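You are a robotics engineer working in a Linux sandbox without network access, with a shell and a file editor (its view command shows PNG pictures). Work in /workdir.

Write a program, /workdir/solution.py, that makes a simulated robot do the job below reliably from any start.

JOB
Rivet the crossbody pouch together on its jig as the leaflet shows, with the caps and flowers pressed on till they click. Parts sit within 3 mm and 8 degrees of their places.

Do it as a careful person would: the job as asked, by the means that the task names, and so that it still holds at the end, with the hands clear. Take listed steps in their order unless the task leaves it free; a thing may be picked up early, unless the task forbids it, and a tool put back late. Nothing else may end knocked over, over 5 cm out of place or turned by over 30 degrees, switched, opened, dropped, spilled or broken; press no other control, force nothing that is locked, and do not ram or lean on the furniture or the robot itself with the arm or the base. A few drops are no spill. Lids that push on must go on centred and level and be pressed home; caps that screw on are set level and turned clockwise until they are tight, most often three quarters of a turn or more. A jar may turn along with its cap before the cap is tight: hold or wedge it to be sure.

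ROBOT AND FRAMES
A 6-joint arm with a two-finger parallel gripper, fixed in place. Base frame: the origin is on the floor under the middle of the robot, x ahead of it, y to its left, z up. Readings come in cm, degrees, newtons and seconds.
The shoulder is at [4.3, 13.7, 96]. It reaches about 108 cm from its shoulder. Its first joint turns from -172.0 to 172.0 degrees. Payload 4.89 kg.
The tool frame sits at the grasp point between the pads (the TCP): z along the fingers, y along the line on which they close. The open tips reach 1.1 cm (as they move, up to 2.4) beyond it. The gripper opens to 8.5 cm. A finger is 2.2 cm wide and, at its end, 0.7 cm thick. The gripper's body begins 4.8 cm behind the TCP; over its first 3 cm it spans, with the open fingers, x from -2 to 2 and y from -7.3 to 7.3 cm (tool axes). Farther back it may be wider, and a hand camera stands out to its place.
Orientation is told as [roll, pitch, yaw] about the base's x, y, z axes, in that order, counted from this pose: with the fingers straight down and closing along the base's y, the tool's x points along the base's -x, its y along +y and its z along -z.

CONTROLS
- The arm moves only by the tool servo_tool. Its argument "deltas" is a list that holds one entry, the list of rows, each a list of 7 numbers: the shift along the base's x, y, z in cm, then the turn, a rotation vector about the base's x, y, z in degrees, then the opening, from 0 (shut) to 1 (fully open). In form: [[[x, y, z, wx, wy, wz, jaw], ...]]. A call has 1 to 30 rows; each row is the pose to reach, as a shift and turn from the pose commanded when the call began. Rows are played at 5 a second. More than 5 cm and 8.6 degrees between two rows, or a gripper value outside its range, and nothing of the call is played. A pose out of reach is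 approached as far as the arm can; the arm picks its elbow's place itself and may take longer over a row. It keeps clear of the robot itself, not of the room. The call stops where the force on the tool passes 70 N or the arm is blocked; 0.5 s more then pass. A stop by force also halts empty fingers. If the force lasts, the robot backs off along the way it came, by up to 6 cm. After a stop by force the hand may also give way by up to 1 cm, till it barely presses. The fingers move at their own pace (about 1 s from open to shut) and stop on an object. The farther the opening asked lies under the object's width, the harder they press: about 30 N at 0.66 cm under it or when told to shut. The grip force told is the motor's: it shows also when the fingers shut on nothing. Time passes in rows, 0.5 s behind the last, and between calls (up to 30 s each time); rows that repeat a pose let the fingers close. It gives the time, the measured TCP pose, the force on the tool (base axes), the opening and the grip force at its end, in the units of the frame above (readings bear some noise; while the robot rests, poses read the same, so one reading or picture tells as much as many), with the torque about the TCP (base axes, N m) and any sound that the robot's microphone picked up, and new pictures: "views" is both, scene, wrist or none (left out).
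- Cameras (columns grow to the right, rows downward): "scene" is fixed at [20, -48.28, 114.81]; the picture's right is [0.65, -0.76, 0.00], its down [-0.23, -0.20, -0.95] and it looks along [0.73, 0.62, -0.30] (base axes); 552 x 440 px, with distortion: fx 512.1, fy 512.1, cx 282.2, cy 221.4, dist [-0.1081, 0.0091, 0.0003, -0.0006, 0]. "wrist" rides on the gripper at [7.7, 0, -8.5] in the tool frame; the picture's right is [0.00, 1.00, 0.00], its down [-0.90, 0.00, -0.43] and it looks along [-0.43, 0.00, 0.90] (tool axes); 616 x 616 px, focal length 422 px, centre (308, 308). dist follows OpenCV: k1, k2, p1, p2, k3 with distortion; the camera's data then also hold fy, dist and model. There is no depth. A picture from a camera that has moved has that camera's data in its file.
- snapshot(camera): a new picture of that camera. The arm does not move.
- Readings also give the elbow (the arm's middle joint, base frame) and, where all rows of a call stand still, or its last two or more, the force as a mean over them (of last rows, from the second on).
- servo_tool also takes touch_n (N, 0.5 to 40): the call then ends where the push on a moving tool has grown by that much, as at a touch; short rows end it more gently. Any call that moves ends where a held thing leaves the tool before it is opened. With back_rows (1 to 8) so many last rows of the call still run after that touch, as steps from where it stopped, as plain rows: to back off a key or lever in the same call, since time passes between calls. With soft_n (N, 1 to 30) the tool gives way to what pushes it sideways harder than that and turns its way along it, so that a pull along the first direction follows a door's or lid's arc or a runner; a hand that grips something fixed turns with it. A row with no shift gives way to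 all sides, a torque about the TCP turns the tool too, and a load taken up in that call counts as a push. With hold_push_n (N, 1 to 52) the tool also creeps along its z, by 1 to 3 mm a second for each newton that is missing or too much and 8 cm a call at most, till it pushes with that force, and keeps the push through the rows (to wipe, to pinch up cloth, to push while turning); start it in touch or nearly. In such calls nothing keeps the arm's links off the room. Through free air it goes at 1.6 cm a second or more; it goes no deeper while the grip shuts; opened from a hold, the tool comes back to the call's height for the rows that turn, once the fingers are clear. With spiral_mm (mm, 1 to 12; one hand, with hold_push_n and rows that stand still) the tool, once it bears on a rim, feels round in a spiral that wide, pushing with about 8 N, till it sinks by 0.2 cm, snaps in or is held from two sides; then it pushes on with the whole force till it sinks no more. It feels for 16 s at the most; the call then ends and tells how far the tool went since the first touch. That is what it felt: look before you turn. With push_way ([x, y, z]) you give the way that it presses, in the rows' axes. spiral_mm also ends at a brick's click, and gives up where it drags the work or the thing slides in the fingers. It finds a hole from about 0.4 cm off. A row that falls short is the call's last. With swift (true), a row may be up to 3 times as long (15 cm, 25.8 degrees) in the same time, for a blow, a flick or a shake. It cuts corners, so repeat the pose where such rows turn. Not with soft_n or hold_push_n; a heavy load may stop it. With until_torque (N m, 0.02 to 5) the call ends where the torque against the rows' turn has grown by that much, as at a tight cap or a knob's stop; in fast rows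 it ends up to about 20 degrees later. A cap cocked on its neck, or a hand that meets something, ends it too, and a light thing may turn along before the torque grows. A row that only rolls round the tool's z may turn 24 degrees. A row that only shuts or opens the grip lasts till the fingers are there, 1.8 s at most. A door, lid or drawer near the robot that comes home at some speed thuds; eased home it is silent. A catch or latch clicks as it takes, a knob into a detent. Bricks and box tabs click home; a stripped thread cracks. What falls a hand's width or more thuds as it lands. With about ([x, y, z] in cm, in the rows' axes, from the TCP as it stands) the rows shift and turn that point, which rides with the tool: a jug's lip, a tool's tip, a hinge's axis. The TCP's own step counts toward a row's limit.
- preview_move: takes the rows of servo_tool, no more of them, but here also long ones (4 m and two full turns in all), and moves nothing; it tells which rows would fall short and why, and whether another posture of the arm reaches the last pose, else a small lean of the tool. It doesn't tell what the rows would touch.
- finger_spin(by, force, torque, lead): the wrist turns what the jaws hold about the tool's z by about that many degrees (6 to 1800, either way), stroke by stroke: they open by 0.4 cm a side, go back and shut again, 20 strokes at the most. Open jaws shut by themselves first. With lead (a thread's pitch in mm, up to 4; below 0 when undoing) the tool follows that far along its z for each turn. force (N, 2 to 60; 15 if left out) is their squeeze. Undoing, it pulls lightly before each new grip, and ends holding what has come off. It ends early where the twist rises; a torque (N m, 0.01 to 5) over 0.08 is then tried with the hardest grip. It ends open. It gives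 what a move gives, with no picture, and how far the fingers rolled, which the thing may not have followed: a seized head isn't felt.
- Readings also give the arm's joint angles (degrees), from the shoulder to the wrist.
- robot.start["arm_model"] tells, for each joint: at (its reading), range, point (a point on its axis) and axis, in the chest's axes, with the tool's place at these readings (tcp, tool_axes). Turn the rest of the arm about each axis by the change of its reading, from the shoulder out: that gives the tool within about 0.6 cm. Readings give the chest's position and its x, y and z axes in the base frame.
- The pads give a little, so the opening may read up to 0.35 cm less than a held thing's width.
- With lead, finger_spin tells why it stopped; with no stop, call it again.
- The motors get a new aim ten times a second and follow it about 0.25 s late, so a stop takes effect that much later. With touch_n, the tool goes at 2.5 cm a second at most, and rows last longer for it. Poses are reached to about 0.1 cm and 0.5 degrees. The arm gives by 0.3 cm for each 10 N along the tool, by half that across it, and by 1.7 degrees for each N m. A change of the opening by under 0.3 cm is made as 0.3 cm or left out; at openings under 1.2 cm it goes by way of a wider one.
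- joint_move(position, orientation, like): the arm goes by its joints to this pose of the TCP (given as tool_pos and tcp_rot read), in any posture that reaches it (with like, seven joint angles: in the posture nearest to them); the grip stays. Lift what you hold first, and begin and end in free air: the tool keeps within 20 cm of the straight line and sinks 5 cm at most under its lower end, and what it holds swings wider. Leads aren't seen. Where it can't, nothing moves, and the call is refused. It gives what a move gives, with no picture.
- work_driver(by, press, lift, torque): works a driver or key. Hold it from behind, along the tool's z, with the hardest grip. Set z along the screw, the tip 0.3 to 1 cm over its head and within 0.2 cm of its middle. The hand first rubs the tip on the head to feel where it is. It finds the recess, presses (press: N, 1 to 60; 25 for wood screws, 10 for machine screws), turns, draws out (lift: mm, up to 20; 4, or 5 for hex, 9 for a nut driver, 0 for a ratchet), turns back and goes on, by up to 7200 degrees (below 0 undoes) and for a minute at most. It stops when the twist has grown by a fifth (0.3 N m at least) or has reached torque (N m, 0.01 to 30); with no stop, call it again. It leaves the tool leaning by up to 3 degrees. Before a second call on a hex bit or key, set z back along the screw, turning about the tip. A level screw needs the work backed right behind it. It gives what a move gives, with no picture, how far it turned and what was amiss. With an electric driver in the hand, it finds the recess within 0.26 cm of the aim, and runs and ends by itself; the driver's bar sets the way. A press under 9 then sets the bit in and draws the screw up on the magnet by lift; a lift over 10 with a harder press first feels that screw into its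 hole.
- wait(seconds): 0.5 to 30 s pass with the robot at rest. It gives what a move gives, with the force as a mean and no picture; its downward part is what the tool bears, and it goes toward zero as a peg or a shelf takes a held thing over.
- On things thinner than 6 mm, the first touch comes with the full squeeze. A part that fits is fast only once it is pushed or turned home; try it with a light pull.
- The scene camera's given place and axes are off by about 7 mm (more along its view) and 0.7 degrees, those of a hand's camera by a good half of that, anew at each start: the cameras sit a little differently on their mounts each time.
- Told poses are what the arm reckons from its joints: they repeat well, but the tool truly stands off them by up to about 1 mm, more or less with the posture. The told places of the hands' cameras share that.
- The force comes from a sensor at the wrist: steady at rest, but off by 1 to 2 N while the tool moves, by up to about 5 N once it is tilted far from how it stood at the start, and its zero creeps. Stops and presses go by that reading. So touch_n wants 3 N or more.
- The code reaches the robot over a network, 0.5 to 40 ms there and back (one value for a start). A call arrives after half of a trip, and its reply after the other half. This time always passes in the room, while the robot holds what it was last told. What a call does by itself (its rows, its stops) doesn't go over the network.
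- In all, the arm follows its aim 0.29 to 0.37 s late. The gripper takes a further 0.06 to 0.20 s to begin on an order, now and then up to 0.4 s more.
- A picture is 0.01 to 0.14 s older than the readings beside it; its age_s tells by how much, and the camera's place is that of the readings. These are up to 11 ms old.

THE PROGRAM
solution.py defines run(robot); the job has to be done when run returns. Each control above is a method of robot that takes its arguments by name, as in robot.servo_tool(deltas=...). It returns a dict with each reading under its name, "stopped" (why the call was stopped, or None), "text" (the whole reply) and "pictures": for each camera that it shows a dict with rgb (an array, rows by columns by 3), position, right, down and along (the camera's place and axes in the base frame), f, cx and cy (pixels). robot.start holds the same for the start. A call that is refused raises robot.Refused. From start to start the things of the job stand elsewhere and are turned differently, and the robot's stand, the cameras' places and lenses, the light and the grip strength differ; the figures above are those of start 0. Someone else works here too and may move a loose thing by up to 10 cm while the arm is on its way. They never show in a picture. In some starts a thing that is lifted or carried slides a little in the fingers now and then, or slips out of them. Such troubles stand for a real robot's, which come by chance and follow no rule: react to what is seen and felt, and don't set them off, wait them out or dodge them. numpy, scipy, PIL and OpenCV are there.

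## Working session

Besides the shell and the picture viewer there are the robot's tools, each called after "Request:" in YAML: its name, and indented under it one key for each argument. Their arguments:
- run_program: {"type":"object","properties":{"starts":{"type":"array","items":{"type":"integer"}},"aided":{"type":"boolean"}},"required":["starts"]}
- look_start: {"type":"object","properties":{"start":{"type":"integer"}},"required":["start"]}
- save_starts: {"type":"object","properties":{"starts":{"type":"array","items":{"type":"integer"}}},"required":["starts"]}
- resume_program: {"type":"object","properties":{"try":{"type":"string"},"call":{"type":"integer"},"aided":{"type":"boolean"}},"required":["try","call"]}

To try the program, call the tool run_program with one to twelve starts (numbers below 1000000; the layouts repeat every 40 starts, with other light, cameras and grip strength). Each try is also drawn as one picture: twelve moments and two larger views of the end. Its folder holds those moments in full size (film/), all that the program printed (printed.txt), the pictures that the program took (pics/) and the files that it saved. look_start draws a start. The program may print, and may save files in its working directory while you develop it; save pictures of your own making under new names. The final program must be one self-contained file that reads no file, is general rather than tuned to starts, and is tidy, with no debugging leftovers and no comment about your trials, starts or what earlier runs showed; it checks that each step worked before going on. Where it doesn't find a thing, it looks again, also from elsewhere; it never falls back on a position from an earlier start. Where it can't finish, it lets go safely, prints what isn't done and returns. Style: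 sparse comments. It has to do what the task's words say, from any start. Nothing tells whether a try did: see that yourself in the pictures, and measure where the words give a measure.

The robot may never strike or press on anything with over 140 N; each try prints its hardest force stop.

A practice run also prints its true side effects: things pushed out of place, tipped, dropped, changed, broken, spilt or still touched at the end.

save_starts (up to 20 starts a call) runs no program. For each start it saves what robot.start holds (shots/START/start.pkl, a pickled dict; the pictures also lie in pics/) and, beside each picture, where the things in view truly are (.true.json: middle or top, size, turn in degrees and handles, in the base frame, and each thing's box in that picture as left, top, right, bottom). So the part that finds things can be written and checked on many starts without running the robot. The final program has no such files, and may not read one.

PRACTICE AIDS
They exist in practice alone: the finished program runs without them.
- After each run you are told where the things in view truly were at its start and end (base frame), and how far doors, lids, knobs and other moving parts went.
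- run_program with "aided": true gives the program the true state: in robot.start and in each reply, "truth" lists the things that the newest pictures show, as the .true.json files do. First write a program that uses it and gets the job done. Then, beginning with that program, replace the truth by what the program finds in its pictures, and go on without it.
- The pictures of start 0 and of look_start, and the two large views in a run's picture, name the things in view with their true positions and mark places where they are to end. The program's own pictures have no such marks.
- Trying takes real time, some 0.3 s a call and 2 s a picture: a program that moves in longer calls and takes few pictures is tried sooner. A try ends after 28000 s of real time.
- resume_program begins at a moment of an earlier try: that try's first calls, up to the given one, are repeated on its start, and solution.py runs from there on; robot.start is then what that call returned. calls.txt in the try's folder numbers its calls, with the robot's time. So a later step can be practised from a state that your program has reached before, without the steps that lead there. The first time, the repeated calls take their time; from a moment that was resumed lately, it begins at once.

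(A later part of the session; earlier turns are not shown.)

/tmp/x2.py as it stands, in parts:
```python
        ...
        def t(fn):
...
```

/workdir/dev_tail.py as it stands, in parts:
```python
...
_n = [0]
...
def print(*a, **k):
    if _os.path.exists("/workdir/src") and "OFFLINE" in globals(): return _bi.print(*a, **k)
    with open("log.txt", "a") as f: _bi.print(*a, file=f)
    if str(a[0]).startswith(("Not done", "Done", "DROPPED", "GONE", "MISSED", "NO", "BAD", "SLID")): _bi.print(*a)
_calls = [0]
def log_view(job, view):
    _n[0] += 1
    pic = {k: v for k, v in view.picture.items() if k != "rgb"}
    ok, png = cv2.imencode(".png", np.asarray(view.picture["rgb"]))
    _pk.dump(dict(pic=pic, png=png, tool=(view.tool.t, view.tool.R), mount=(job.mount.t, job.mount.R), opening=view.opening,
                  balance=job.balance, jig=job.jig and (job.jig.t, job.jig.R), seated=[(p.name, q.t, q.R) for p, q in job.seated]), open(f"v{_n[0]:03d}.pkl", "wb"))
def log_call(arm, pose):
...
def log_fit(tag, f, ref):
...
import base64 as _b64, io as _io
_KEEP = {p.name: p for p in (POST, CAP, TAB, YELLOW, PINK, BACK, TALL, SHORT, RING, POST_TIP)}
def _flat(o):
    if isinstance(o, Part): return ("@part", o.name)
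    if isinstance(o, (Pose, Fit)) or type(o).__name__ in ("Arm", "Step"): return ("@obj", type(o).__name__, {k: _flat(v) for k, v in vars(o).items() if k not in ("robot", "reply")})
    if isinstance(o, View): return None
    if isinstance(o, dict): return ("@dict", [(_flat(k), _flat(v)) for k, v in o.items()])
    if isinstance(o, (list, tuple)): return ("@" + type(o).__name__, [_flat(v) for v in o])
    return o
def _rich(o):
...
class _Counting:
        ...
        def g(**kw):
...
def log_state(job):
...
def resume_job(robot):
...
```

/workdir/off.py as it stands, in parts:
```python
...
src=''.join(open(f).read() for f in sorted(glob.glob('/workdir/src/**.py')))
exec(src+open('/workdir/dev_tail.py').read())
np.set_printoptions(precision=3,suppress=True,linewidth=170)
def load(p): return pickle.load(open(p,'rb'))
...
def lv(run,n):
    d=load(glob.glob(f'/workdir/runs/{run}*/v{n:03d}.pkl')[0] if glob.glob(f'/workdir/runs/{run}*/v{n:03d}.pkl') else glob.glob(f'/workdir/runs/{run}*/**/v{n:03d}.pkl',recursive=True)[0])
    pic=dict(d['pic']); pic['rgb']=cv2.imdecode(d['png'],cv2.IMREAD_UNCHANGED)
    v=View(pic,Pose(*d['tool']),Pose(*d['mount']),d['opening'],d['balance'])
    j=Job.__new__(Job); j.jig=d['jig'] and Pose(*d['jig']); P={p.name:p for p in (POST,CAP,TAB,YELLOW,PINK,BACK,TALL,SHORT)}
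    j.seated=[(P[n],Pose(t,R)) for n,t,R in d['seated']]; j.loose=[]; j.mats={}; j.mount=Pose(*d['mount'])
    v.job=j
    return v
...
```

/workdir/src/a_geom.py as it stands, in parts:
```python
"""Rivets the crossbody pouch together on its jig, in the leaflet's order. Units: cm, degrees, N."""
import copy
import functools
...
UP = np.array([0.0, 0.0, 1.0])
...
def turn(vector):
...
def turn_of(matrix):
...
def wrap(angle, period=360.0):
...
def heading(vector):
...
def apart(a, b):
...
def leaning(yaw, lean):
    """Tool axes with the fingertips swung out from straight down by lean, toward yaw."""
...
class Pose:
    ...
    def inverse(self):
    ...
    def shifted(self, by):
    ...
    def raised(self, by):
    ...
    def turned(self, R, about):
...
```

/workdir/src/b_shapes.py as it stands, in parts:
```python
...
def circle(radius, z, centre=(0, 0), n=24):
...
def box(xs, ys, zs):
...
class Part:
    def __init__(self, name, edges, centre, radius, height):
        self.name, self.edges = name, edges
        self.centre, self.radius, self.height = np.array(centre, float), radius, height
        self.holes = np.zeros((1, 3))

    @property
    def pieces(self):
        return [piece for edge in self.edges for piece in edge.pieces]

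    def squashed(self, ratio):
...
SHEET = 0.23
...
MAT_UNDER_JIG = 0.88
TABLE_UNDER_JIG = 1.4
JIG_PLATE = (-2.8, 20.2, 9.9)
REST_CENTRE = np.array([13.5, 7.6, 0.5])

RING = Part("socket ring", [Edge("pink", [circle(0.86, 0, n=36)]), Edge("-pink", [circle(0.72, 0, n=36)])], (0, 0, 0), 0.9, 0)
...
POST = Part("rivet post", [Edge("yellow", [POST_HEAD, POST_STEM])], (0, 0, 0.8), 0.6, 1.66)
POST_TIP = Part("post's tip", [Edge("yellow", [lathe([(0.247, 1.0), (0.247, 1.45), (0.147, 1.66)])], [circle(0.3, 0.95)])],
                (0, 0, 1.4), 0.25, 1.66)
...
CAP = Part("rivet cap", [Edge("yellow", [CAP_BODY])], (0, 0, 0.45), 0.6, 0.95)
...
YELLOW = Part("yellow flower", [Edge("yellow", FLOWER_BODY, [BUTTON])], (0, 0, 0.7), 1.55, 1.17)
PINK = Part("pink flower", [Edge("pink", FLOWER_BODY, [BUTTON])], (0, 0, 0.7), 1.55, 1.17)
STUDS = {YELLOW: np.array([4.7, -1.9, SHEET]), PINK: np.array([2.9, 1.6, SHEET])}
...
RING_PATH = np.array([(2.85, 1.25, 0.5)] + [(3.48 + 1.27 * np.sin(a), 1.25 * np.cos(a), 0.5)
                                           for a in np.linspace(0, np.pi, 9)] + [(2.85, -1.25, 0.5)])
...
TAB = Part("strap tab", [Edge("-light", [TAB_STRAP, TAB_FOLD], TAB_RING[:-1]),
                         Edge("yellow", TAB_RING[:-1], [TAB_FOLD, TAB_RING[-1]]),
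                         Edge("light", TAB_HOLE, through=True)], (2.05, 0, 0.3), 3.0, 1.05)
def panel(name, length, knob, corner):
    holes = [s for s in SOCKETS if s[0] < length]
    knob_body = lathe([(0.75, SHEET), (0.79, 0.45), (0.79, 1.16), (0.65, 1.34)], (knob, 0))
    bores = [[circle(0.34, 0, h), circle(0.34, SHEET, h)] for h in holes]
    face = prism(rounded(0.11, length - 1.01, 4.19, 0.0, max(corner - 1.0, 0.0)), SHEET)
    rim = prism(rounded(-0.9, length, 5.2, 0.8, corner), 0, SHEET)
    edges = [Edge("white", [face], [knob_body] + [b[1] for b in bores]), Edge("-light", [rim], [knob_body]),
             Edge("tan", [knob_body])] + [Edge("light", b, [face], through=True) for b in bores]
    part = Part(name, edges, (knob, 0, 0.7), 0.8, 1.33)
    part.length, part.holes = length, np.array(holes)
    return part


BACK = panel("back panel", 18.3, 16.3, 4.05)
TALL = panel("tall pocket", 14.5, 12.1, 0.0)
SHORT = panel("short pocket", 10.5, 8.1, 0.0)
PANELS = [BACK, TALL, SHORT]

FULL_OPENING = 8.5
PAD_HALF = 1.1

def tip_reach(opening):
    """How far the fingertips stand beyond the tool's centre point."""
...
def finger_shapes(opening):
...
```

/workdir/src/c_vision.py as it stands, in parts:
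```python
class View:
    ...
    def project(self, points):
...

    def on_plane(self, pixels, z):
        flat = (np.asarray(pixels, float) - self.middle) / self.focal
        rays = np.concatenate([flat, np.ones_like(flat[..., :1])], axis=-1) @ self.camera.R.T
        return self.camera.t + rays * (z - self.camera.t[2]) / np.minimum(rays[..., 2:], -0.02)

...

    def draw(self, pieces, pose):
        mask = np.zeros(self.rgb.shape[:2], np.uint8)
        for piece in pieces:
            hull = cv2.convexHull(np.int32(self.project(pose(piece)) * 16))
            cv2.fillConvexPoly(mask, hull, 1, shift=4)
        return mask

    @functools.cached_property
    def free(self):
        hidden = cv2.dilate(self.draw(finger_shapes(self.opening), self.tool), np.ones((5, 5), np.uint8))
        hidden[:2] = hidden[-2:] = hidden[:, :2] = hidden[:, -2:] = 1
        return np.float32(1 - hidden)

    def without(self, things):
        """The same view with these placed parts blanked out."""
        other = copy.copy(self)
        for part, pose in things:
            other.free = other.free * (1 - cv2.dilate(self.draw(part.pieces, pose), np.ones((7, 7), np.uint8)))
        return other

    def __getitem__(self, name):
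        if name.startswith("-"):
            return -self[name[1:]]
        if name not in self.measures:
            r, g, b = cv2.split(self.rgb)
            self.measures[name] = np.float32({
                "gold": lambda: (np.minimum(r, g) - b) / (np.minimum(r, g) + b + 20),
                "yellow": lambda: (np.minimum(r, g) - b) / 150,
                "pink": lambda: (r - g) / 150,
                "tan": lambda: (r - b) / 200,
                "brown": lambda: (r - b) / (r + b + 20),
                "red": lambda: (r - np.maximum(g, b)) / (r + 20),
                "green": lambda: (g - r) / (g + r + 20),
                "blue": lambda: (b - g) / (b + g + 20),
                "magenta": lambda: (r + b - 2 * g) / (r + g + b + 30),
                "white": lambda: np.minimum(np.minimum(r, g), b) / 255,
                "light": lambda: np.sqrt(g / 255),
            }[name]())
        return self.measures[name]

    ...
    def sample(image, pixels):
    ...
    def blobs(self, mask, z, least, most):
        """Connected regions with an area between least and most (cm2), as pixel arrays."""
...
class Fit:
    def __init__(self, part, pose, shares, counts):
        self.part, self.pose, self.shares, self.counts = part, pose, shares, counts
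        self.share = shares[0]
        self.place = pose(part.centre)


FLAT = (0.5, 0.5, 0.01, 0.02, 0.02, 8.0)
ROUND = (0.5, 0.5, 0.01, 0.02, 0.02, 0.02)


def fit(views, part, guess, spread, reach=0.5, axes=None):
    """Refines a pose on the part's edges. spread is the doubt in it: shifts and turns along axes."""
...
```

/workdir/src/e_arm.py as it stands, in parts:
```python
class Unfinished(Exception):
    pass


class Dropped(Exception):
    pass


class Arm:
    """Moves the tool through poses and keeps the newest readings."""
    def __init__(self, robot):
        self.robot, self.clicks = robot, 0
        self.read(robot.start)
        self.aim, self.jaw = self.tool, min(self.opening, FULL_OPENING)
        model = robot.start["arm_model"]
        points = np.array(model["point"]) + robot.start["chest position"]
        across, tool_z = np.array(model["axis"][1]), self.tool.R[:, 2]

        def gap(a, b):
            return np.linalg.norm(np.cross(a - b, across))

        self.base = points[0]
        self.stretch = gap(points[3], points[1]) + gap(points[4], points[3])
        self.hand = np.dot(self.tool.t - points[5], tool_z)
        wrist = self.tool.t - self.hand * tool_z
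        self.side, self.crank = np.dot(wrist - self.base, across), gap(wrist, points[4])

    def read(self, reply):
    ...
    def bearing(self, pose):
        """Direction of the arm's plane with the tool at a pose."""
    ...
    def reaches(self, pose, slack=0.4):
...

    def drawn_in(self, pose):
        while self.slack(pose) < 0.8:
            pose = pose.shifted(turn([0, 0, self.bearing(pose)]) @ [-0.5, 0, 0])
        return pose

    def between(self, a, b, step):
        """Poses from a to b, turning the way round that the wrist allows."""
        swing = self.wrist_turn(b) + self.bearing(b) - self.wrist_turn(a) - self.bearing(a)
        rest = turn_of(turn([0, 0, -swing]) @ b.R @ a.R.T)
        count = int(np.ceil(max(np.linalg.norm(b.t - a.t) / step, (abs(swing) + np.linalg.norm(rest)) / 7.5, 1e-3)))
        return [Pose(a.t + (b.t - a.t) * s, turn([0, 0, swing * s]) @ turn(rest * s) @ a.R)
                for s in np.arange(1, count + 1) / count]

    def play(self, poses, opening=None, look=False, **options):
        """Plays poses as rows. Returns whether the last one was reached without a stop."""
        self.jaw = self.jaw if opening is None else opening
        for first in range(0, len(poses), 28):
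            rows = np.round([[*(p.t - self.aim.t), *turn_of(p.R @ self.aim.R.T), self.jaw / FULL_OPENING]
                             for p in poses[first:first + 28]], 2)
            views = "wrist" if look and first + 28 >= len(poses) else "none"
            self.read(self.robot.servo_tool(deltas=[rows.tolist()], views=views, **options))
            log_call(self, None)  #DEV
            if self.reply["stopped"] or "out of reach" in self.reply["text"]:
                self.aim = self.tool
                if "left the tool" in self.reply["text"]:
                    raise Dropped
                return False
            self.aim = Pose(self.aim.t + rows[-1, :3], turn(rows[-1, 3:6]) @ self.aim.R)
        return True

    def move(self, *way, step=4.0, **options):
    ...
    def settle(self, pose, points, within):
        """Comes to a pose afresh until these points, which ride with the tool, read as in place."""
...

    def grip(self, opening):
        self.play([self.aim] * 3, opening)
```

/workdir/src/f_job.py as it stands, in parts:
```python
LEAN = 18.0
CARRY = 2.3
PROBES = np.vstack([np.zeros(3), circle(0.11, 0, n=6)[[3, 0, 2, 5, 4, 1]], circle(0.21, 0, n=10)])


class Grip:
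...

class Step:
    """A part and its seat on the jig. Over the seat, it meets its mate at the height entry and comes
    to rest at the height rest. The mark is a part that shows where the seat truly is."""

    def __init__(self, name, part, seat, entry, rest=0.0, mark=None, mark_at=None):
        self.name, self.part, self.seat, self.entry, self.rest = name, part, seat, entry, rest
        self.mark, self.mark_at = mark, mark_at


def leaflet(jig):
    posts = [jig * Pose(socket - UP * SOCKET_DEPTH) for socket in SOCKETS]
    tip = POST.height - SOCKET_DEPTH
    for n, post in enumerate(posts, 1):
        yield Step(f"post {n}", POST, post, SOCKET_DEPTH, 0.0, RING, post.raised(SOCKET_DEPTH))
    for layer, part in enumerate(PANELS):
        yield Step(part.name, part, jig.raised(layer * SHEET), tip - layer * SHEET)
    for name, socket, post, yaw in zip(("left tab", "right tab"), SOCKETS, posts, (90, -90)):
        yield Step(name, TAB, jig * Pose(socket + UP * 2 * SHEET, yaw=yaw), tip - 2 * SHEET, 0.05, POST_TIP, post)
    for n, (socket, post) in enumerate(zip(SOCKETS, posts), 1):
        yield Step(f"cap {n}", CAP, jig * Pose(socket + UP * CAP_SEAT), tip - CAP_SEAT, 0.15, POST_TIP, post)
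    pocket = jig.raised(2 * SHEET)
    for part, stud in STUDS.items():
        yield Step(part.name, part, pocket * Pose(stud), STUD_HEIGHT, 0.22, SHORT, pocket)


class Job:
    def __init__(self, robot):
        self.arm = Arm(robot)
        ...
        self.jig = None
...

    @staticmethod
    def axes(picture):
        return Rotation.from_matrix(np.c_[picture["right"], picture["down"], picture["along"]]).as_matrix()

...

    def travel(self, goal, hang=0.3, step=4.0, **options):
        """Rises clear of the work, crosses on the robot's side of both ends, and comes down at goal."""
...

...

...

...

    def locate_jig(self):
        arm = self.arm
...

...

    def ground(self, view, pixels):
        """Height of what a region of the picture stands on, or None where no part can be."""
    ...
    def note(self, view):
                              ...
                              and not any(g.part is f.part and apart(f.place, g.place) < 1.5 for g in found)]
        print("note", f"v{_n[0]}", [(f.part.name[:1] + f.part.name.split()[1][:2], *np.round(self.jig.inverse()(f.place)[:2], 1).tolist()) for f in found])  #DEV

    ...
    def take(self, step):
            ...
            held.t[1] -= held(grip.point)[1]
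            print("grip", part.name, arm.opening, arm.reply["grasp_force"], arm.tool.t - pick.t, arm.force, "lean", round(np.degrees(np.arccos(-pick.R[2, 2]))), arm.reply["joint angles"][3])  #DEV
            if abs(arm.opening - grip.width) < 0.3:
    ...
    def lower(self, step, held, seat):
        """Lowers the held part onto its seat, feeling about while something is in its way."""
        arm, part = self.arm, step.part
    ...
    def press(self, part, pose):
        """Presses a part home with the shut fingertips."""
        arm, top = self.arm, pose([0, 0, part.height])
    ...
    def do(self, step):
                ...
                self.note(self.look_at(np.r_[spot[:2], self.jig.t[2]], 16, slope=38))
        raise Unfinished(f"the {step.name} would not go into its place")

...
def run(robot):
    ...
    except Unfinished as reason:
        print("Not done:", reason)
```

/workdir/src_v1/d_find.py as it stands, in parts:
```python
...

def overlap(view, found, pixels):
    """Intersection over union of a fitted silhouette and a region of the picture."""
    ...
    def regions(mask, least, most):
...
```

View /tmp/a.png

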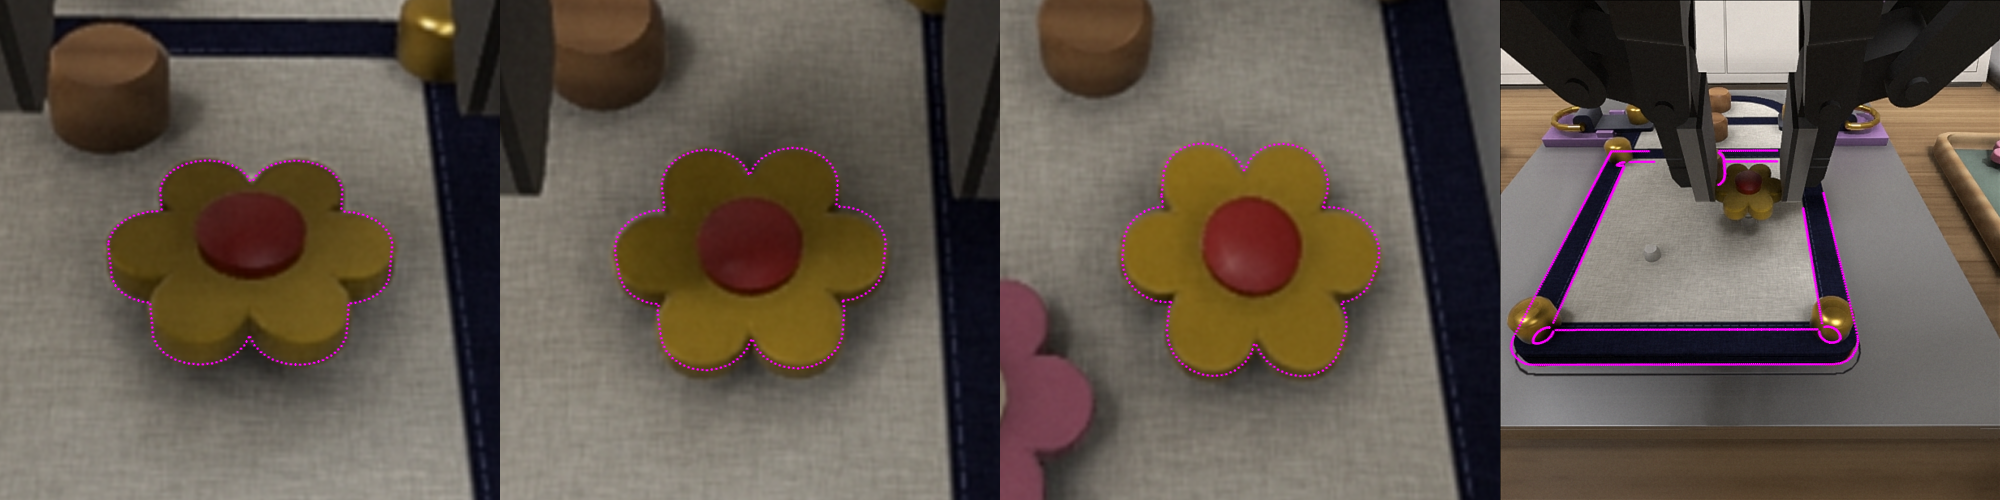

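```bash
cd /workdir && rm -rf src_v2 && cp -r src src_v2 && python3 - <<'E'
p='src/b_shapes.py'; s=open(p).read()
s=s.replace('''TABLE_UNDER_JIG = 1.4
JIG_PLATE = (-2.8, 20.2, 9.9)
REST_CENTRE = np.array([13.5, 7.6, 0.5])
''','''TABLE_UNDER_JIG = 1.38
REST_CENTRE = np.array([13.5, 7.6, 0.5])
JIG_SOLIDS = [box((-2.8, 20.2), (-9.9, 9.9), (0,))] + [solid * [1, side, 1] for side in (1, -1) for solid in (
    box((11.8, 15.2), (5.35, 9.85), (0.5,)), box((11.8, 15.2), (5.35, 6.3), (0.85,)))]
MAT_SIZE = (20.35, 28.4)
TRAY_SOLIDS = [box((-11, 11), (-15, 15), (0,))] + [solid * [side, side, 1] for side in (1, -1) for solid in (
    box((10.15, 11), (-15, 15), (0.8,)), box((-11, 11), (14.15, 15), (0.8,)))]
''')
s=s.replace('''        self.holes = np.zeros((1, 3))

    @property
    def pieces(self):
        return [piece for edge in self.edges for piece in edge.pieces]
''','''        self.pieces = self.proud = [piece for edge in edges for piece in edge.pieces]
        self.holes = np.zeros((1, 3))
        self.middle = self.centre
''')
s=s.replace("    part.length, part.holes = length, np.array(holes)\n","    part.length, part.holes, part.proud, part.middle = length, np.array(holes), [knob_body], face.mean(axis=0)\n")
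s=s.replace('''PANELS = [BACK, TALL, SHORT]
''','''PANELS = [BACK, TALL, SHORT]
POCKET_FACE = Part("pocket's face", SHORT.edges[:1], SHORT.middle, 0, 0)
FAMILIES = (PANELS, [PINK], [YELLOW], [POST, CAP, TAB])
''')
s=s.rstrip()+'''


@functools.lru_cache(None)
def finger_points(opening):
    """Points spread over the edges and faces of the fingers."""
    shares = np.linspace(0, 1, 9)[:, None]
    return np.vstack([a + shares * (b - a) for piece in finger_shapes(opening) for a, b in itertools.combinations(piece, 2)])


class Relief:
    """A height map of the bench round the jig."""

    def __init__(self, jig, solids):
        self.corner = jig.t[:2] - (40, 80)
        heights = np.full((1600, 800), jig.t[2] - TABLE_UNDER_JIG, np.float32)
        for solid in sorted(solids + [jig(s) for s in JIG_SOLIDS], key=lambda s: s[:, 2].max()):
            cv2.fillConvexPoly(heights, cv2.convexHull(self.cells(solid)), float(solid[:, 2].max()))
        self.heights = cv2.dilate(heights, np.ones((3, 3)))

    def cells(self, points):
        return np.int32(np.clip(np.round((points[..., :2] - self.corner) * 10), 0, (799, 1599)))

    def __call__(self, points):
        cells = self.cells(points)
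        return self.heights[cells[..., 1], cells[..., 0]]

    def clearance(self, tool, *openings):
        points = tool(np.vstack([finger_points(opening) for opening in openings]))
        return float(np.min(points[:, 2] - self(points)))


'''
open(p,'w').write(s)

p='src/c_vision.py'; s=open(p).read()
s=s.replace("self.draw(part.pieces, pose), np.ones((7, 7)","self.draw(part.proud, pose), np.ones((7, 7)")
s=s.replace('''    def __getitem__(self, name):
''','''    @functools.cached_property
    def brass(self):
        """Where the view is more golden than the ground round about."""
        behind = cv2.morphologyEx(cv2.GaussianBlur(self["gold"], (0, 0), 2.0), cv2.MORPH_OPEN, np.ones((75, 75)))
        return self["gold"] > 0.21 + 0.55 * behind

    def __getitem__(self, name):
''')
s=s.replace('''    def on_plane(self, pixels, z):
        flat = (np.asarray(pixels, float) - self.middle) / self.focal
        rays = np.concatenate([flat, np.ones_like(flat[..., :1])], axis=-1) @ self.camera.R.T
''','''    def rays(self, pixels):
        flat = (np.asarray(pixels, float) - self.middle) / self.focal
        return np.concatenate([flat, np.ones_like(flat[..., :1])], axis=-1) @ self.camera.R.T

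    def on_plane(self, pixels, z):
        rays = self.rays(pixels)
''')
s=s.replace("        self.place = pose(part.centre)\n","        self.place = pose(part.middle)\n        self.examined = False\n")
s=s.replace("ROUND = (0.5, 0.5, 0.01, 0.02, 0.02, 0.02)\n","ROUND = (0.5, 0.5, 0.01, 0.02, 0.02, 0.02)\nFREE = (0.6, 0.6, 0.5, 10.0, 10.0, 10.0)\n")
open(p,'w').write(s)

p='src/d_find.py'; s=open(p).read()
s=s[:s.index("def overlap(")]+'''def regions(view, family, z):
    """The regions of a view that have the colour and about the size of a family of parts."""
    if family is PANELS:
        masks, areas = [view["white"] > level for level in (0.45, 0.3, 0.6)], (25, 170)
    elif PINK in family:
        masks, areas = [(view["magenta"] > 0.1) & (view["red"] > 0.12)], (2.5, 14)
    else:
        masks, areas = [view.brass], (3.5, 14) if YELLOW in family else (0.4, 4.0)
    for mask in masks:
        yield from view.blobs(cv2.morphologyEx(np.uint8(mask), cv2.MORPH_CLOSE, np.ones((3, 3))) > 0, z, *areas)


def overlap(view, found, pixels):
    """Intersection over union of a fitted silhouette and a region of the picture."""
    region = np.zeros(view.free.shape, np.uint8)
    region[pixels[:, 1], pixels[:, 0]] = 1
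    cv2.drawContours(region, cv2.findContours(region, cv2.RETR_EXTERNAL, cv2.CHAIN_APPROX_SIMPLE)[0], -1, 1, -1)
    shape = view.draw(found.part.pieces, found.pose) * np.uint8(view.free)
    return np.count_nonzero(shape & region) / max(np.count_nonzero(shape | region), 1)


def tab_guesses(view, pixels, z):
    """Searches round a piece of gold ring for the navy strap that belongs to it."""
    ring = np.vstack([RING_PATH[1:-1], (RING_PATH[1:-2] + RING_PATH[2:-1]) / 2])
    strap = box((-0.6, 0.7, 1.4, 2.0, 2.8), (-0.6, 0.6), (SHEET,))
    beside = np.vstack([box((0.0, 1.0), (-1.4, 1.4), (0,)), [(-1.3, 0, 0)]])
    middle = view.on_plane(pixels.mean(axis=0), z + 0.5) - UP * 0.5
    shifts = box(np.arange(-1.2, 1.3, 0.2), np.arange(-1.2, 1.3, 0.2), (0,))
    gold = cv2.GaussianBlur(np.float32(view.brass), (0, 0), 1.0)
    navy = np.float32((view["blue"] > 0.0) & (view["light"] < 0.68))
    best, most = [], 1.0
    for yaw in range(0, 360, 8):
        pose = Pose(middle, yaw=yaw) * Pose((-4.0, 0, 0))
        score = sum(weight * view.sample(image, view.project(pose(points) + shifts[:, None])).mean(axis=1)
                    for weight, image, points in ((1, gold, ring), (1, navy, strap), (-0.3, navy, beside)))
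        if score.max() > most:
            best, most = [pose.shifted(shifts[np.argmax(score)])], score.max()
    return best


def panel_guesses(view, part, pixels, z):
    """Tells a panel by the size of its white face; its knob shows which way it lies."""
    centre, size, angle = cv2.minAreaRect(np.float32(view.on_plane(pixels, z + SHEET)[:, :2]))
    for quarter in range(4):
        length, width = size[quarter % 2], size[1 - quarter % 2]
        if abs(width / 8.4 - 1) < 0.2 and abs(length / (part.length - 1.1) - 1) < 0.2:
            pose = Pose([*centre, z], yaw=angle + 90 * quarter) * Pose((0.45 - part.length / 2, 0, 0))
            knob = view.sample(view["brown"], view.project(pose(part.centre + circle(0.4, 0))))
            if np.mean(knob > 0.2) > 0.15:
                yield pose


def guesses(view, part, pixels, z, anyhow):
    """Poses that a part seen as this region may have; with anyhow, fallen over as well."""
    if part in PANELS:
        return panel_guesses(view, part, pixels, z)
    if part is TAB:
        return tab_guesses(view, pixels, z)
    attitudes = [(0, yaw) for yaw in ((0, 20, -20) if part in STUDS else (0,))]
    if anyhow and part in (POST, CAP):
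        attitudes += [(107 if part is POST else 90, yaw) for yaw in range(0, 360, 30)] + [(180, 0)] * (part is CAP)
    middle = view.on_plane(pixels.mean(axis=0), z + 0.5)
    turns = [turn([0, 0, yaw]) @ turn([0, -tip, 0]) for tip, yaw in attitudes]
    return [Pose(middle - R @ UP * 0.5, R) for R in turns]


def worth(found, sights):
    """How well a fit explains the regions seen; 0 if it does not."""
    if found.part in PANELS:
        marks = found.share - 0.1, found.shares[2] + 0.2
    elif found.part is TAB:
        marks = found.share + 0.22, found.shares[1] + 0.1
    else:
        marks = found.share, np.mean([overlap(view, found, pixels) for view, pixels in sights]) - 0.03
    return sum(marks) if min(marks) > 0.58 else 0


def identify(sights, family, heights):
    """The part of a family that best explains a region, seen in one view or several."""
    views, anyhow = [view for view, _ in sights], len(sights) > 1
    best, most = None, 0
    for part in family:
        if part is TAB and most > 1.5:
            break
        spread = FREE if anyhow else (1.0, 1.0, 0.3, 2.0, 2.0, 5.0) if part in PANELS else ROUND if part in (POST, CAP) else FLAT
        starts = itertools.product(sights, heights) if part is TAB or part in PANELS else [(sights[0], heights[0])]
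        for (view, pixels), z in starts:
            for guess in guesses(view, part, pixels, z, anyhow):
                found = fit(views, part, guess, spread, 0.9 if part in PANELS else 0.4)
                if anyhow:
                    found = fit(views, part, found.pose, spread, 0.3)
                found.worth = worth(found, sights)
                if found.worth > most:
                    best, most = found, found.worth
    return best


def find_parts(view, ground, level):
    """The parts that stand whole in a view, and the odd regions that look like parts but fit none.
    ground gives the height under a point, or None where no part can be."""
    found, odd = [], []
    for family in FAMILIES:
        for pixels in list(regions(view, family, level)):
            z = ground(view.on_plane(pixels.mean(axis=0), level + 0.5))
            z = z and ground(view.on_plane(pixels.mean(axis=0), z + 0.5))
            if z is None or view.sample(view.free, pixels).mean() < 0.5:
                continue
            spot = view.on_plane(pixels.mean(axis=0), z + 0.5)
            if family is PANELS and any(apart(spot, f.place) < 3 for f in found):
                continue
            best = identify([(view, pixels)], family, [z])
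            if best:
                found.append(best)
                view = view.without([(best.part, best.pose)])
            else:
                odd.append((family, spot, pixels))
    return found, [(family, spot) for family, spot, pixels in odd if view.sample(view.free, pixels).mean() > 0.5
                   and not (family is PANELS and any(f.part in PANELS and apart(spot, f.place) < 3 for f in found))]


def find_stray(views, family, spot):
    """A part of a family that lies near a spot in any attitude, from views of several sides."""
    sights = []
    for view in views:
        gaps = [(apart(view.on_plane(p.mean(axis=0), spot[2]), spot), p) for p in regions(view, family, spot[2])]
        near = [(gap, p) for gap, p in gaps if gap < (7 if family is PANELS else 2.5)]
        if near:
            sights.append((view, max(near, key=lambda pair: len(pair[1]) / (1 + pair[0]))[1]))
    if len(sights) < 2:
        return None
    rays = [view.rays(pixels.mean(axis=0)) for view, pixels in sights]
    across = [np.eye(3) - np.outer(ray, ray) / (ray @ ray) for ray in rays]
    middle = np.linalg.solve(sum(across), sum(a @ view.camera.t for a, (view, _) in zip(across, sights)))
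    return identify(sights, family, [np.clip(middle[2], spot[2] - 1.5, spot[2] + 2.5) - 0.5, spot[2] - 0.5])


'''
open(p,'w').write(s)

p='src/e_arm.py'; s=open(p).read()
s=s.replace('''class Unfinished(Exception):
    pass


class Dropped(Exception):
    pass
''','''class Unfinished(Exception):
    """The job cannot go on."""


class Trouble(Exception):
    """Something went amiss that another attempt may put right."""
''')
s=s.replace("self.robot, self.clicks = robot, 0","self.robot, self.clicks, self.held_width = robot, 0, None")
s=s.replace('''    def drawn_in(self, pose):
        while self.slack(pose) < 0.8:
            pose = pose.shifted(turn([0, 0, self.bearing(pose)]) @ [-0.5, 0, 0])
        return pose
''','''    def drawn_in(self, pose, slack):
        while self.slack(pose) < slack:
            pose = pose.shifted(turn([0, 0, self.bearing(pose)]) @ [-0.1, 0, 0])
        return pose
''')
s=s.replace('''        return [Pose(a.t + (b.t - a.t) * s, turn([0, 0, swing * s]) @ turn(rest * s) @ a.R)
''','''        return [self.drawn_in(Pose(a.t + (b.t - a.t) * s, turn([0, 0, swing * s]) @ turn(rest * s) @ a.R), 0.05)
''')
s=s.replace('''            if self.reply["stopped"] or "out of reach" in self.reply["text"]:
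                self.aim = self.tool
                if "left the tool" in self.reply["text"]:
                    raise Dropped
                return False
            self.aim = Pose(self.aim.t + rows[-1, :3], turn(rows[-1, 3:6]) @ self.aim.R)
        return True
''','''            stopped = self.reply["stopped"] or "out of reach" in self.reply["text"]
            self.aim = self.tool if stopped else Pose(self.aim.t + rows[-1, :3], turn(rows[-1, 3:6]) @ self.aim.R)
            if self.held_width and self.opening < self.held_width - 0.3:
                self.held_width = None
                raise Trouble("the part left the fingers")
            if stopped:
                return False
        return True
''')
s=s.replace('''    def grip(self, opening):
        self.play([self.aim] * 3, opening)
''','''    def grip(self, opening):
        self.held_width = None
        self.play([self.aim] * 3, opening)
''')
open(p,'w').write(s)

s=open('src/f_job.py').read()
view=s[s.index("    @staticmethod\n    def axes"):s.index("    def travel(")]
calib=s[s.index("    def locate_jig("):s.index("    def ground(")]
steps=s[s.index("class Step:"):s.index("class Job:")]
steps=steps.replace("        self.mark, self.mark_at = mark, mark_at\n","        self.mark, self.mark_at = mark, mark_at\n        self.done = False\n").replace("0.22, SHORT, pocket","0.17, POCKET_FACE, pocket")
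open('src/f_look.py','w').write('''LEAN = 18.0
CARRY = 2.3


'''+steps+'''class Lookout:
    """Finds the jig, the trays and the loose parts with the wrist camera."""

    def __init__(self, robot):
        self.arm = Arm(robot)
        picture = robot.start["pictures"]["wrist"]
        self.told_mount = self.mount = self.arm.tool.inverse() * Pose(picture["position"], self.axes(picture))
        self.balance = np.ones(3)
        self.jig = None
        self.trays = {}
        self.loose = []
        self.steps = []

    @property
    def seated(self):
        return [(step.part, step.seat) for step in self.steps if step.done]

    @property
    def mat_level(self):
        return self.jig.t[2] - MAT_UNDER_JIG

'''+view+'''    def travel(self, *way, hang=0.3, step=4.0, **options):
        """Rises clear of the work, passes over the given poses and comes down at the last."""
        def clear(pose):
            tip = pose([[x, 0, tip_reach(1.3)] for x in (-PAD_HALF, PAD_HALF)])[:, 2].min()
            return pose.raised(max(0.0, self.jig.t[2] + CARRY + hang - tip))

        if not self.arm.move(*map(clear, (self.arm.aim, *way)), way[-1], step=step, **options):
            raise Trouble("the arm was stopped on its way")

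    def look_at(self, point, height, yaw=0.0, lean=15.0, slope=30.0):
        """A view of a point from height above it, along a line that slopes this far from plumb."""
        R = leaning(yaw, lean)
        camera = point + turn([0, 0, yaw]) @ [-height * np.tan(np.radians(slope)), 0, height]
        self.travel(self.arm.drawn_in(Pose(camera - R @ self.mount.t, R), 0.8), opening=FULL_OPENING, look=True)
        return self.view()

'''+calib+'''    def relief(self, things):
        solids = [tray(solid) for tray in self.trays.values() for solid in TRAY_SOLIDS]
        return Relief(self.jig, solids + [pose(piece) for part, pose in things for piece in part.pieces])

    @property
    def things(self):
        return self.seated + [(f.part, f.pose) for f in self.loose]

    def note(self, view):
        """Updates what lies loose from a view. Returns the odd spots in it."""
        relief = self.relief([(part, pose) for part, pose in self.seated if part in PANELS])

        def ground(spot):
            u, v, _ = self.jig.inverse()(spot)
            return float(np.sort(relief(spot + circle(0.7, 0, n=8)))[2]) if -16 < u < 21.5 and abs(v) < 58 else None

        def in_view(f):
            return view.sample(view.free, view.project(f.pose(np.vstack(f.part.pieces)))).min() > 0.99

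        view = view.without(self.seated + [(f.part, f.pose) for f in self.loose if f.examined])
        found, odd = find_parts(view, ground, self.mat_level)
        found = [f for f in found if any(step.part is f.part and not step.done for step in self.steps)
                 and not any(g.examined and g.part is f.part and apart(f.place, g.place) < 1 for g in self.loose)]
        self.loose = found + [f for f in self.loose if f.examined or not in_view(f)
                              and not any(g.part is f.part and apart(f.place, g.place) < 1 for g in found)]
        print("note", f"v{_n[0]}", [(f.part.name[:1] + f.part.name.split()[1][:2], *np.round(self.jig.inverse()(f.place)[:2], 1).tolist()) for f in found], "odd", [(fam[0].name, *np.round(self.jig.inverse()(s)[:2], 1).tolist()) for fam, s in odd])  #DEV
        return odd

    def survey(self, side):
        """Looks over the tray on one side of the jig and measures where it stands."""
        middle = self.trays[side].t if side in self.trays else self.jig([1, 29 * side, -1])
        for _ in range(3):
            view = self.look_at(middle, 22, slope=38)
            mats = [view.on_plane(p, self.mat_level) for p in view.blobs(view["green"] > 0.04, self.mat_level, 20, 1000)]
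            mats = [spots for spots in mats if self.jig.inverse()(spots.mean(axis=0))[1] * side > 10]
            if not mats:
                break
            centre, size, angle = cv2.minAreaRect(np.float32(np.vstack(mats)[:, :2]))
            middle = np.array([*centre, self.mat_level])
            if np.abs(np.sort(size) - MAT_SIZE).max() < 0.6:
                self.trays[side] = Pose(middle, yaw=wrap(angle + 90 * (size[0] > size[1]), 180)) * Pose((-0.08, 0, 0))
                break
            print("NOTRAY", size)  #DEV
            if side in self.trays:
                break
        return self.note(view)

    def examine(self, family, spot):
        """Looks at a spot from three sides, to tell what lies there and how."""
        big = family is PANELS
        self.loose = [f for f in self.loose if f.part not in family or apart(f.place, spot) > (3 if big else 1)]
        views = [self.look_at(spot, 20 if big else 12, yaw, LEAN, 40).without(self.things) for yaw in (0, 55, -55)]
        found = find_stray(views, [part for part in family if any(s.part is part and not s.done for s in self.steps)] if not big else family, spot)
        if found and any(step.part is found.part and not step.done for step in self.steps):
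            if found.pose.slant < 3.5 and not big:
                found.pose = Pose(found.pose.t, yaw=found.pose.yaw)
            found.examined = True
            self.loose = [f for f in self.loose if f.part is not found.part or apart(f.place, found.place) > 1] + [found]
        print("EXAMINED", f"v{_n[0]}", family[0].name, self.jig.inverse()(spot), found and (found.part.name, self.jig.inverse()(found.pose.t), round(found.pose.slant), round(found.pose.yaw), round(found.worth, 2)))  #DEV

    def look_again(self, part, spot):
        """After a mishap with a part, finds out what has changed round a spot."""
        before = list(self.loose)
        odd = self.note(self.look_at(np.r_[spot[:2], self.jig.t[2]], 24 if part in PANELS else 18, slope=36))
        moved = [(family_of(f.part), f.place) for f in self.loose
                 if not any(g.part is f.part and apart(f.place, g.place) < 0.3 for g in before)]
        for family, place in sorted(moved + odd, key=lambda pair: apart(pair[1], spot))[:5]:
            known = any(f.examined and f.part in family and apart(f.place, place) < max(f.part.radius, 1) for f in self.loose)
            if apart(place, spot) < 13 and not known and (family is not PANELS or part in PANELS):
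                self.examine(family, place)

    def find(self, part, near):
        """The loose part of a kind that is nearest to a point; looks farther afield while none is known."""
        home = 1 if part in (BACK, TALL) else -1
        places = [home, (7, 0), (-4, 13), (9, 18), (-4, 36), (9, 38), -home, (-4, -4), (9, -16), (-4, -18), (3, 48), home]
        dismissed = []
        while not any(f.part is part for f in self.loose):
            if not places:
                raise Unfinished(f"no {part.name} could be found")
            place = places.pop(0)
            odd = self.survey(place) if place in (1, -1) else self.note(self.look_at(self.jig([place[0], place[1] * home, -1]), 20, slope=36))
            for family, spot in odd:
                if part in family and not any(f.part is part for f in self.loose) and all(apart(spot, s) > 1.5 for s in dismissed):
                    dismissed.append(spot)
                    self.examine(family, spot)
        return min((f for f in self.loose if f.part is part), key=lambda f: apart(f.place, near) - 100 * f.examined)


''')
p='src/b_shapes.py'; s=open(p).read()
s=s.replace('''FULL_OPENING = 8.5''','''
def family_of(part):
    return next(family for family in FAMILIES if part in family)


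FULL_OPENING = 8.5''')
open(p,'w').write(s)
E
git mv 2>/dev/null; rm src/f_job.py; cat > src/g_job.py <<'E'
PROBES = np.vstack([np.zeros(3), circle(0.11, 0, n=6)[[3, 0, 2, 5, 4, 1]], circle(0.21, 0, n=10)[[5, 0, 6, 1, 4, 9, 7, 2, 3, 8]]])
AROUND = (0, 30, -30, 60, -60, 90, -90, 120, -120, 150, -150, 180)


class Grip:
    """How the pads take a part: their lowest corner stands low over its foot and back from the
    point. They open to gape and shut on width, with the tool at one of the headings."""

    def __init__(self, point, low, back, width, gape, headings=AROUND):
        self.point, self.low, self.back = np.array([*point, 0.0]), low, back
        self.width, self.gape, self.headings = width, gape, headings

    def tool(self, pose, yaw, lean):
        R, side = leaning(yaw, lean), np.sign(lean)
        corner = self.point + UP * self.low - turn([0, 0, yaw]) @ [side * self.back, 0, 0]
        return pose * Pose(corner - R @ [side * PAD_HALF, 0, tip_reach(self.width)], R)

    def clearance(self, relief, tool):
        return relief.clearance(tool, self.gape, max(self.width, 1.3))


GRIPS = {POST: Grip((0, 0), 0.45, 0.5, 0.48, 2.0), CAP: Grip((0, 0), 0.13, 0.45, 1.18, 2.3),
         TAB: Grip((2.85, 0), 0.28, 0.45, 1.05, 1.45, (90, -90)),
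         **{part: Grip((0, 0), 0.25, 0.6, 2.0, 3.8, (0, 60, -60, 120, -120, 180)) for part in STUDS},
         **{part: Grip(part.centre[:2], 0.33, 0.45, 1.58, 3.0) for part in PANELS}}
BY_RING = Grip((3.3, 0), 0.15, 0.45, 2.85, 3.7, (0, 180))
LYING = Grip((0, 0), 0.11, 0.35, 1.18, 2.3, (0, 180))
RIGHTING = Grip((0, 0), 0.11, 0.0, 1.18, 2.3)
WAIST = 0.58


class Job(Lookout):
    def __init__(self, robot):
        super().__init__(robot)
        self.lead = np.array([-0.06, 0.0, 0.0])
        self.load = None
        self.unsure = False

    def plan(self, found, seat):
        """The tool pose that takes a part so that it can go straight to its seat, leaning no more
        than the reach needs, and the part's pose as it is taken."""
        part, grip, arm = found.part, GRIPS[found.part], self.arm
        if found.pose.slant > (12 if part in PANELS else 3.5):
            return None
        poses = [found.pose]
        if part in (POST, CAP, *STUDS):
            nearest = seat.yaw + (wrap(found.pose.yaw - seat.yaw, 60) if part in STUDS else 0)
            poses = [Pose(found.pose.t, yaw=nearest + yaw) for yaw in grip.headings]
        yaws = (0, 12, 24, -12, -24, 45, -45) if part in PANELS else (0,)
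        relief = self.relief(self.things)
        for slack, lean, yaw in itertools.product((0.9, 0.4, 0.1), np.arange(LEAN, 48, 2.0), yaws):
            place = grip.tool(seat, self.jig.yaw - seat.yaw + yaw, lean)
            for pose in poses if arm.reaches(place.raised(3), slack) and arm.reaches(place, slack) else ():
                pick = pose * seat.inverse() * place
                if all(arm.reaches(pick.raised(up), slack) for up in (0, 3)) and grip.clearance(relief, pick) > 0.02:
                    print("plan", part.name, slack, lean, yaw, round(pose.yaw), round(grip.clearance(relief, pick), 2))  #DEV
                    return pick, pose
        return None

    def pinch(self, part, grip, pick, pose):
        """Comes down from above, shuts the fingers and lifts. The part's pose in the tool's frame is kept."""
        arm = self.arm
        self.load = part, grip, pick.inverse() * pose
        arm.move(pick.raised(1.0), pick, step=0.5, touch_n=6)
        if arm.tool.t[2] > pick.t[2] + 0.15:
            grip.low += 0  #DEV
            raise Trouble("something is in the fingers' way")
        arm.grip(0.0)
        held = arm.tool.inverse() * pose
        held.t[1] -= held(grip.point)[1]
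        self.load = part, grip, held
        print("grip", part.name, arm.opening, arm.reply["grasp_force"], arm.tool.t - pick.t, arm.force, arm.reply["joint angles"][3])  #DEV
        if abs(arm.opening - grip.width) > 0.3:
            arm.grip(grip.gape)
            raise Trouble(f"the fingers missed the {part.name}")
        arm.held_width = arm.opening
        arm.move(arm.aim.raised(1.6), step=0.6)
        if part in PANELS and pose.slant > 1.5:
            lifted = arm.aim.raised(min(0.25 * pose.slant, 4))
            arm.move(lifted, lifted.turned(turn([0, 0, pose.yaw]) @ pose.R.T, (lifted * held)(grip.point)), step=1.0)

    def take(self, found, seat):
        """Picks up a part so that it can be seated. Where that can't be done, moves it to a better place."""
        part, grip = found.part, GRIPS[found.part]
        plan = self.plan(found, seat)
        if not plan or part is BACK and self.over_jig(found):
            self.rescue(found)
            return False
        self.load = part, grip, plan[0].inverse() * plan[1]
        self.travel(plan[0].raised(3.0), opening=grip.gape, look=True)
        spread = ROUND if part in (POST, CAP) else (0.5, 0.5, 0.05, 0.5, 0.5, 3) if part in PANELS else FLAT
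        close = fit(self.view().without(self.things), part, found.pose, spread, 0.5)
        log_fit("close", close, found.pose)  #DEV
        plan = self.seen_well(close) and self.plan(close, seat)
        if not plan:
            raise Trouble(f"the {part.name} is not where it was")
        if np.linalg.norm(turn_of(plan[0].R @ self.arm.aim.R.T)) > 8 or apart(plan[0].t, self.arm.aim.t) > 0.5:
            self.arm.move(plan[0].raised(3.0))
        self.pinch(part, grip, *plan)
        return True

    @staticmethod
    def seen_well(found):
        return found.shares[1] > 0.55 and found.share > 0.3 if found.part is TAB else found.share > 0.65

    def over_jig(self, found):
        return found.part in PANELS and abs(self.jig.inverse()(found.place)[1]) < 11.5

    def rescues(self, found):
        """Ways to take a part that lies awkwardly: grip, its frame, tool heading and lean, and the
        turn that stands it up."""
        part, pose = found.part, found.pose
        if pose.slant > 50 and part in (POST, CAP):
            frame = Pose(pose(UP * (0.18 if part is POST else 0.38)) - UP * WAIST, yaw=heading(-pose.R[:, 2]))
            for yaw in (0,) if pose.slant < 150 else AROUND:
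                if abs(wrap(frame.yaw + yaw - self.jig.yaw)) < 100:
                    yield RIGHTING, frame * Pose(yaw=yaw), 180, -52, min(pose.slant, 97)
            for lean, yaw in itertools.product((LEAN, -LEAN, 30, -30), LYING.headings if pose.slant < 150 else AROUND):
                yield LYING, frame, yaw, lean, 0
            return
        frame = pose if part is TAB or part in PANELS else Pose(found.place - part.middle, yaw=pose.yaw)
        for lean, grip in itertools.product((LEAN, 28, 38, 46), [GRIPS[part]] + [BY_RING] * (part is TAB)):
            for yaw in sorted(grip.headings, key=lambda h: abs(wrap(h + frame.yaw - self.jig.yaw))):
                if lean == LEAN or abs(wrap(yaw + frame.yaw - self.jig.yaw)) < 60:
                    yield grip, frame, yaw, lean, 0

    def rescue(self, found):
        arm, part, relief = self.arm, found.part, self.relief(self.things)
        for up, (grip, frame, yaw, lean, flip) in itertools.product((0.0, 0.15, 0.3), self.rescues(found)):
            pick = grip.tool(frame, yaw, lean).raised(up)
            if arm.reaches(pick, 0.1) and arm.reaches(pick.raised(3), 0.1) and grip.clearance(relief, pick) > 0.02:
                put = self.parking(part, grip, pick.inverse() * frame, flip)
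                if put:
                    print("RESCUE", part.name, grip.width, up, yaw, lean, flip, "to", self.jig.inverse()(put.t))  #DEV
                    self.load = part, grip, pick.inverse() * frame
                    self.travel(pick.raised(3.0), opening=grip.gape)
                    self.pinch(part, grip, pick, frame)
                    self.park(put)
                    return
        raise Unfinished(f"a {part.name} lies where the fingers cannot take it")

    def parking(self, part, grip, held, flip=0):
        """The tool pose that sets a held part down on a free place in a tray."""
        relief, here = self.relief(self.things), (self.arm.tool * held).t
        corners = np.vstack(part.pieces)[:, :2]
        margin = 0.3 if part in PANELS else 1.5 if part is TAB else 2.5
        footprint = box(*(np.linspace(a - margin, b + margin, 16) for a, b in zip(corners.min(0), corners.max(0))), (0,))
        facing = 90 - heading(held.inverse().R[:, 1])
        yaws = (0,) if part in PANELS else (-90, 90, 0, 180) if part is TAB else (
            (-60, 60, -90, 90) if grip is LYING else [facing + yaw for yaw in AROUND])
        for yaw in yaws:
            options = []
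            for tray in self.trays.values() or [self.jig * Pose((-2, -26, -MAT_UNDER_JIG))]:
                rest = tray * Pose(yaw=yaw) * Pose(-part.middle * [1, 1, 0])
                shifts = box(np.arange(-7, 6, 0.4), np.arange(-11, 11.1, 0.8), (0,))
                bumps = np.mean(np.abs(relief(rest(footprint) + (shifts @ tray.R.T)[:, None]) - self.mat_level), axis=1)
                costs = 2000 * bumps + 2 * shifts[:, 0] + np.linalg.norm(rest.t + shifts @ tray.R.T - here, axis=1)
                options.append((costs.min(), rest.shifted(tray.R @ shifts[np.argmin(costs)])))
            rest = min(options, key=lambda option: option[0])[1]
            put = rest.turned(turn(rest.R[:, 1] * flip), rest(UP * WAIST)) * held.inverse()
            put = put.raised(max(0.0, 0.08 - grip.clearance(relief, put)))
            if self.arm.reaches(put, 0.1) and self.arm.reaches(put.raised(3), 0.1):
                return put
        return None

    def park(self, put):
        part, grip, held = self.load
        self.travel(put.raised(0.8), hang=grip.low + 0.4, step=2.5)
        self.arm.move(put.raised(0.03), step=0.25, touch_n=4)
        self.let_go()
        self.look_again(part, (put * held)(part.middle))

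    def let_go(self):
        part, grip, _ = self.load
        self.arm.grip(3.45 if part in STUDS else min(grip.width + 0.7, grip.gape))
        self.arm.move(self.arm.aim.raised(2.5), step=0.8, look=True)

    def carry(self, step):
        """Carries the held part over its seat. Returns its pose in the tool's frame and the seat, as seen there."""
        part, grip, held = self.load
        way = [(step.seat * held.inverse()).raised(step.entry + 0.7)]
        u, v, z = self.jig.inverse()(self.arm.aim.t)
        if part not in PANELS and abs(v) > 12:
            way.insert(0, Pose(self.jig([np.clip(u, -1, 9), 9 * np.sign(v), z]), way[0].R))
        self.travel(*way, hang=grip.low, step=2.5, look=True)
        view = self.view()
        expected = view.tool * held
        spread = (0.15, 0.1, 0.08, 1.0, 1.0, 2.0) if part in PANELS else (0.15, 0.04, 0.03, 0.5, 1.0, 1.0)
        shape = part.squashed(view.opening / 2.95) if part in STUDS else part
        found = fit(view, shape, expected, spread, 0.35, turn([0, 0, heading(view.tool.R[:, 1]) - 90]))
        log_fit("hand", found, expected)  #DEV
        slid = np.linalg.norm(found.place - expected(part.middle)) > 0.25 or found.pose.slant > 4
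        if max(found.shares[:2]) < 0.35 or slid and part not in PANELS:
            raise Trouble(f"the {part.name} has slid in the fingers")
        self.load = part, grip, view.tool.inverse() * found.pose
        return self.load[2], self.true_seat(view.without([(shape, found.pose)]), step)

    def true_seat(self, view, step):
        if step.mark:
            spread = (0.15, 0.15, 0.01, 0.02, 0.02, 1 if step.mark is POCKET_FACE else 0.02)
            found = fit(view, step.mark, step.mark_at, spread, 0.25)
            log_fit("mark", found, step.mark_at)  #DEV
            seat = found.pose * step.mark_at.inverse() * step.seat
            if found.share > 0.6 and found.counts[0] > 10 and apart(seat.t, step.seat.t) < 0.3:
                return seat
        return step.seat

    def lower(self, step, held, seat):
        """Lowers the held part onto its seat, feeling about while something is in its way."""
        arm, part = self.arm, step.part
        depth, blocked_at = max(step.entry - 0.45, step.rest), 0.0
        for offset in PROBES:
            goal = (seat * held.inverse()).shifted(offset + self.lead * (part is POST))
            start = goal.raised(step.entry + 0.2)
            arm.move(start, step=0.4)
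            arm.settle(start, held(part.holes), 0.07 if part in PANELS else 0.045)
            miss = arm.tool.t - goal.t  #DEV
            arm.move(arm.aim.raised(depth - step.entry - 0.25), step=0.15)
            print("  probe", offset, miss, arm.tool.t - goal.t, turn_of(arm.tool.R @ goal.R.T), arm.force)  #DEV
            height = arm.tool.t[2] - goal.t[2]
            if part in STUDS or height < max(depth + 0.12, blocked_at - 0.17):
                if depth > step.rest:
                    arm.move(arm.aim.raised(step.rest - depth + 0.05), step=0.2, touch_n=7)
                    print("  laid", arm.tool.t - goal.t, turn_of(arm.tool.R @ goal.R.T), arm.force)  #DEV
                if part is POST and not self.unsure:
                    self.lead = self.lead + 0.3 * offset
                return
            blocked_at = max(blocked_at, height)
        arm.move(start, step=0.4)
        raise Trouble(f"the {step.name} will not go in")

    def push(self, limit):
        """Pushes down, harder by degrees, until a click is heard or the force passes limit."""
        arm = self.arm
        start, clicks = arm.aim, arm.clicks
        way = turn([0, 0, arm.bearing(start)]) @ [-0.08, 0, -1]  # the arm gives outward under the load
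        for depth in (1.1, 1.5, 1.9, 2.4):
            if arm.clicks > clicks or arm.force[2] > limit:
                break
            arm.move(start.shifted(way * depth), step=0.2)
            print("  push", depth, arm.tool.t - start.t, arm.force)  #DEV
        arm.move(start, step=0.4)
        return arm.clicks > clicks

    def press(self, part, pose):
        """Presses a part home with the shut fingertips."""
        arm, top = self.arm, pose([0, 0, part.height])
        for lean in range(0, 40, 6):
            R = leaning(self.jig.yaw, lean)
            goal = Pose(top - R @ [PAD_HALF * (lean > 0), 0, tip_reach(0)], R)
            if arm.reaches(goal.raised(1.0)):
                break
        self.travel(goal.raised(1.0), opening=0.0)
        arm.settle(goal.raised(1.0), np.zeros((1, 3)), 0.08)
        arm.move(goal, step=0.3)
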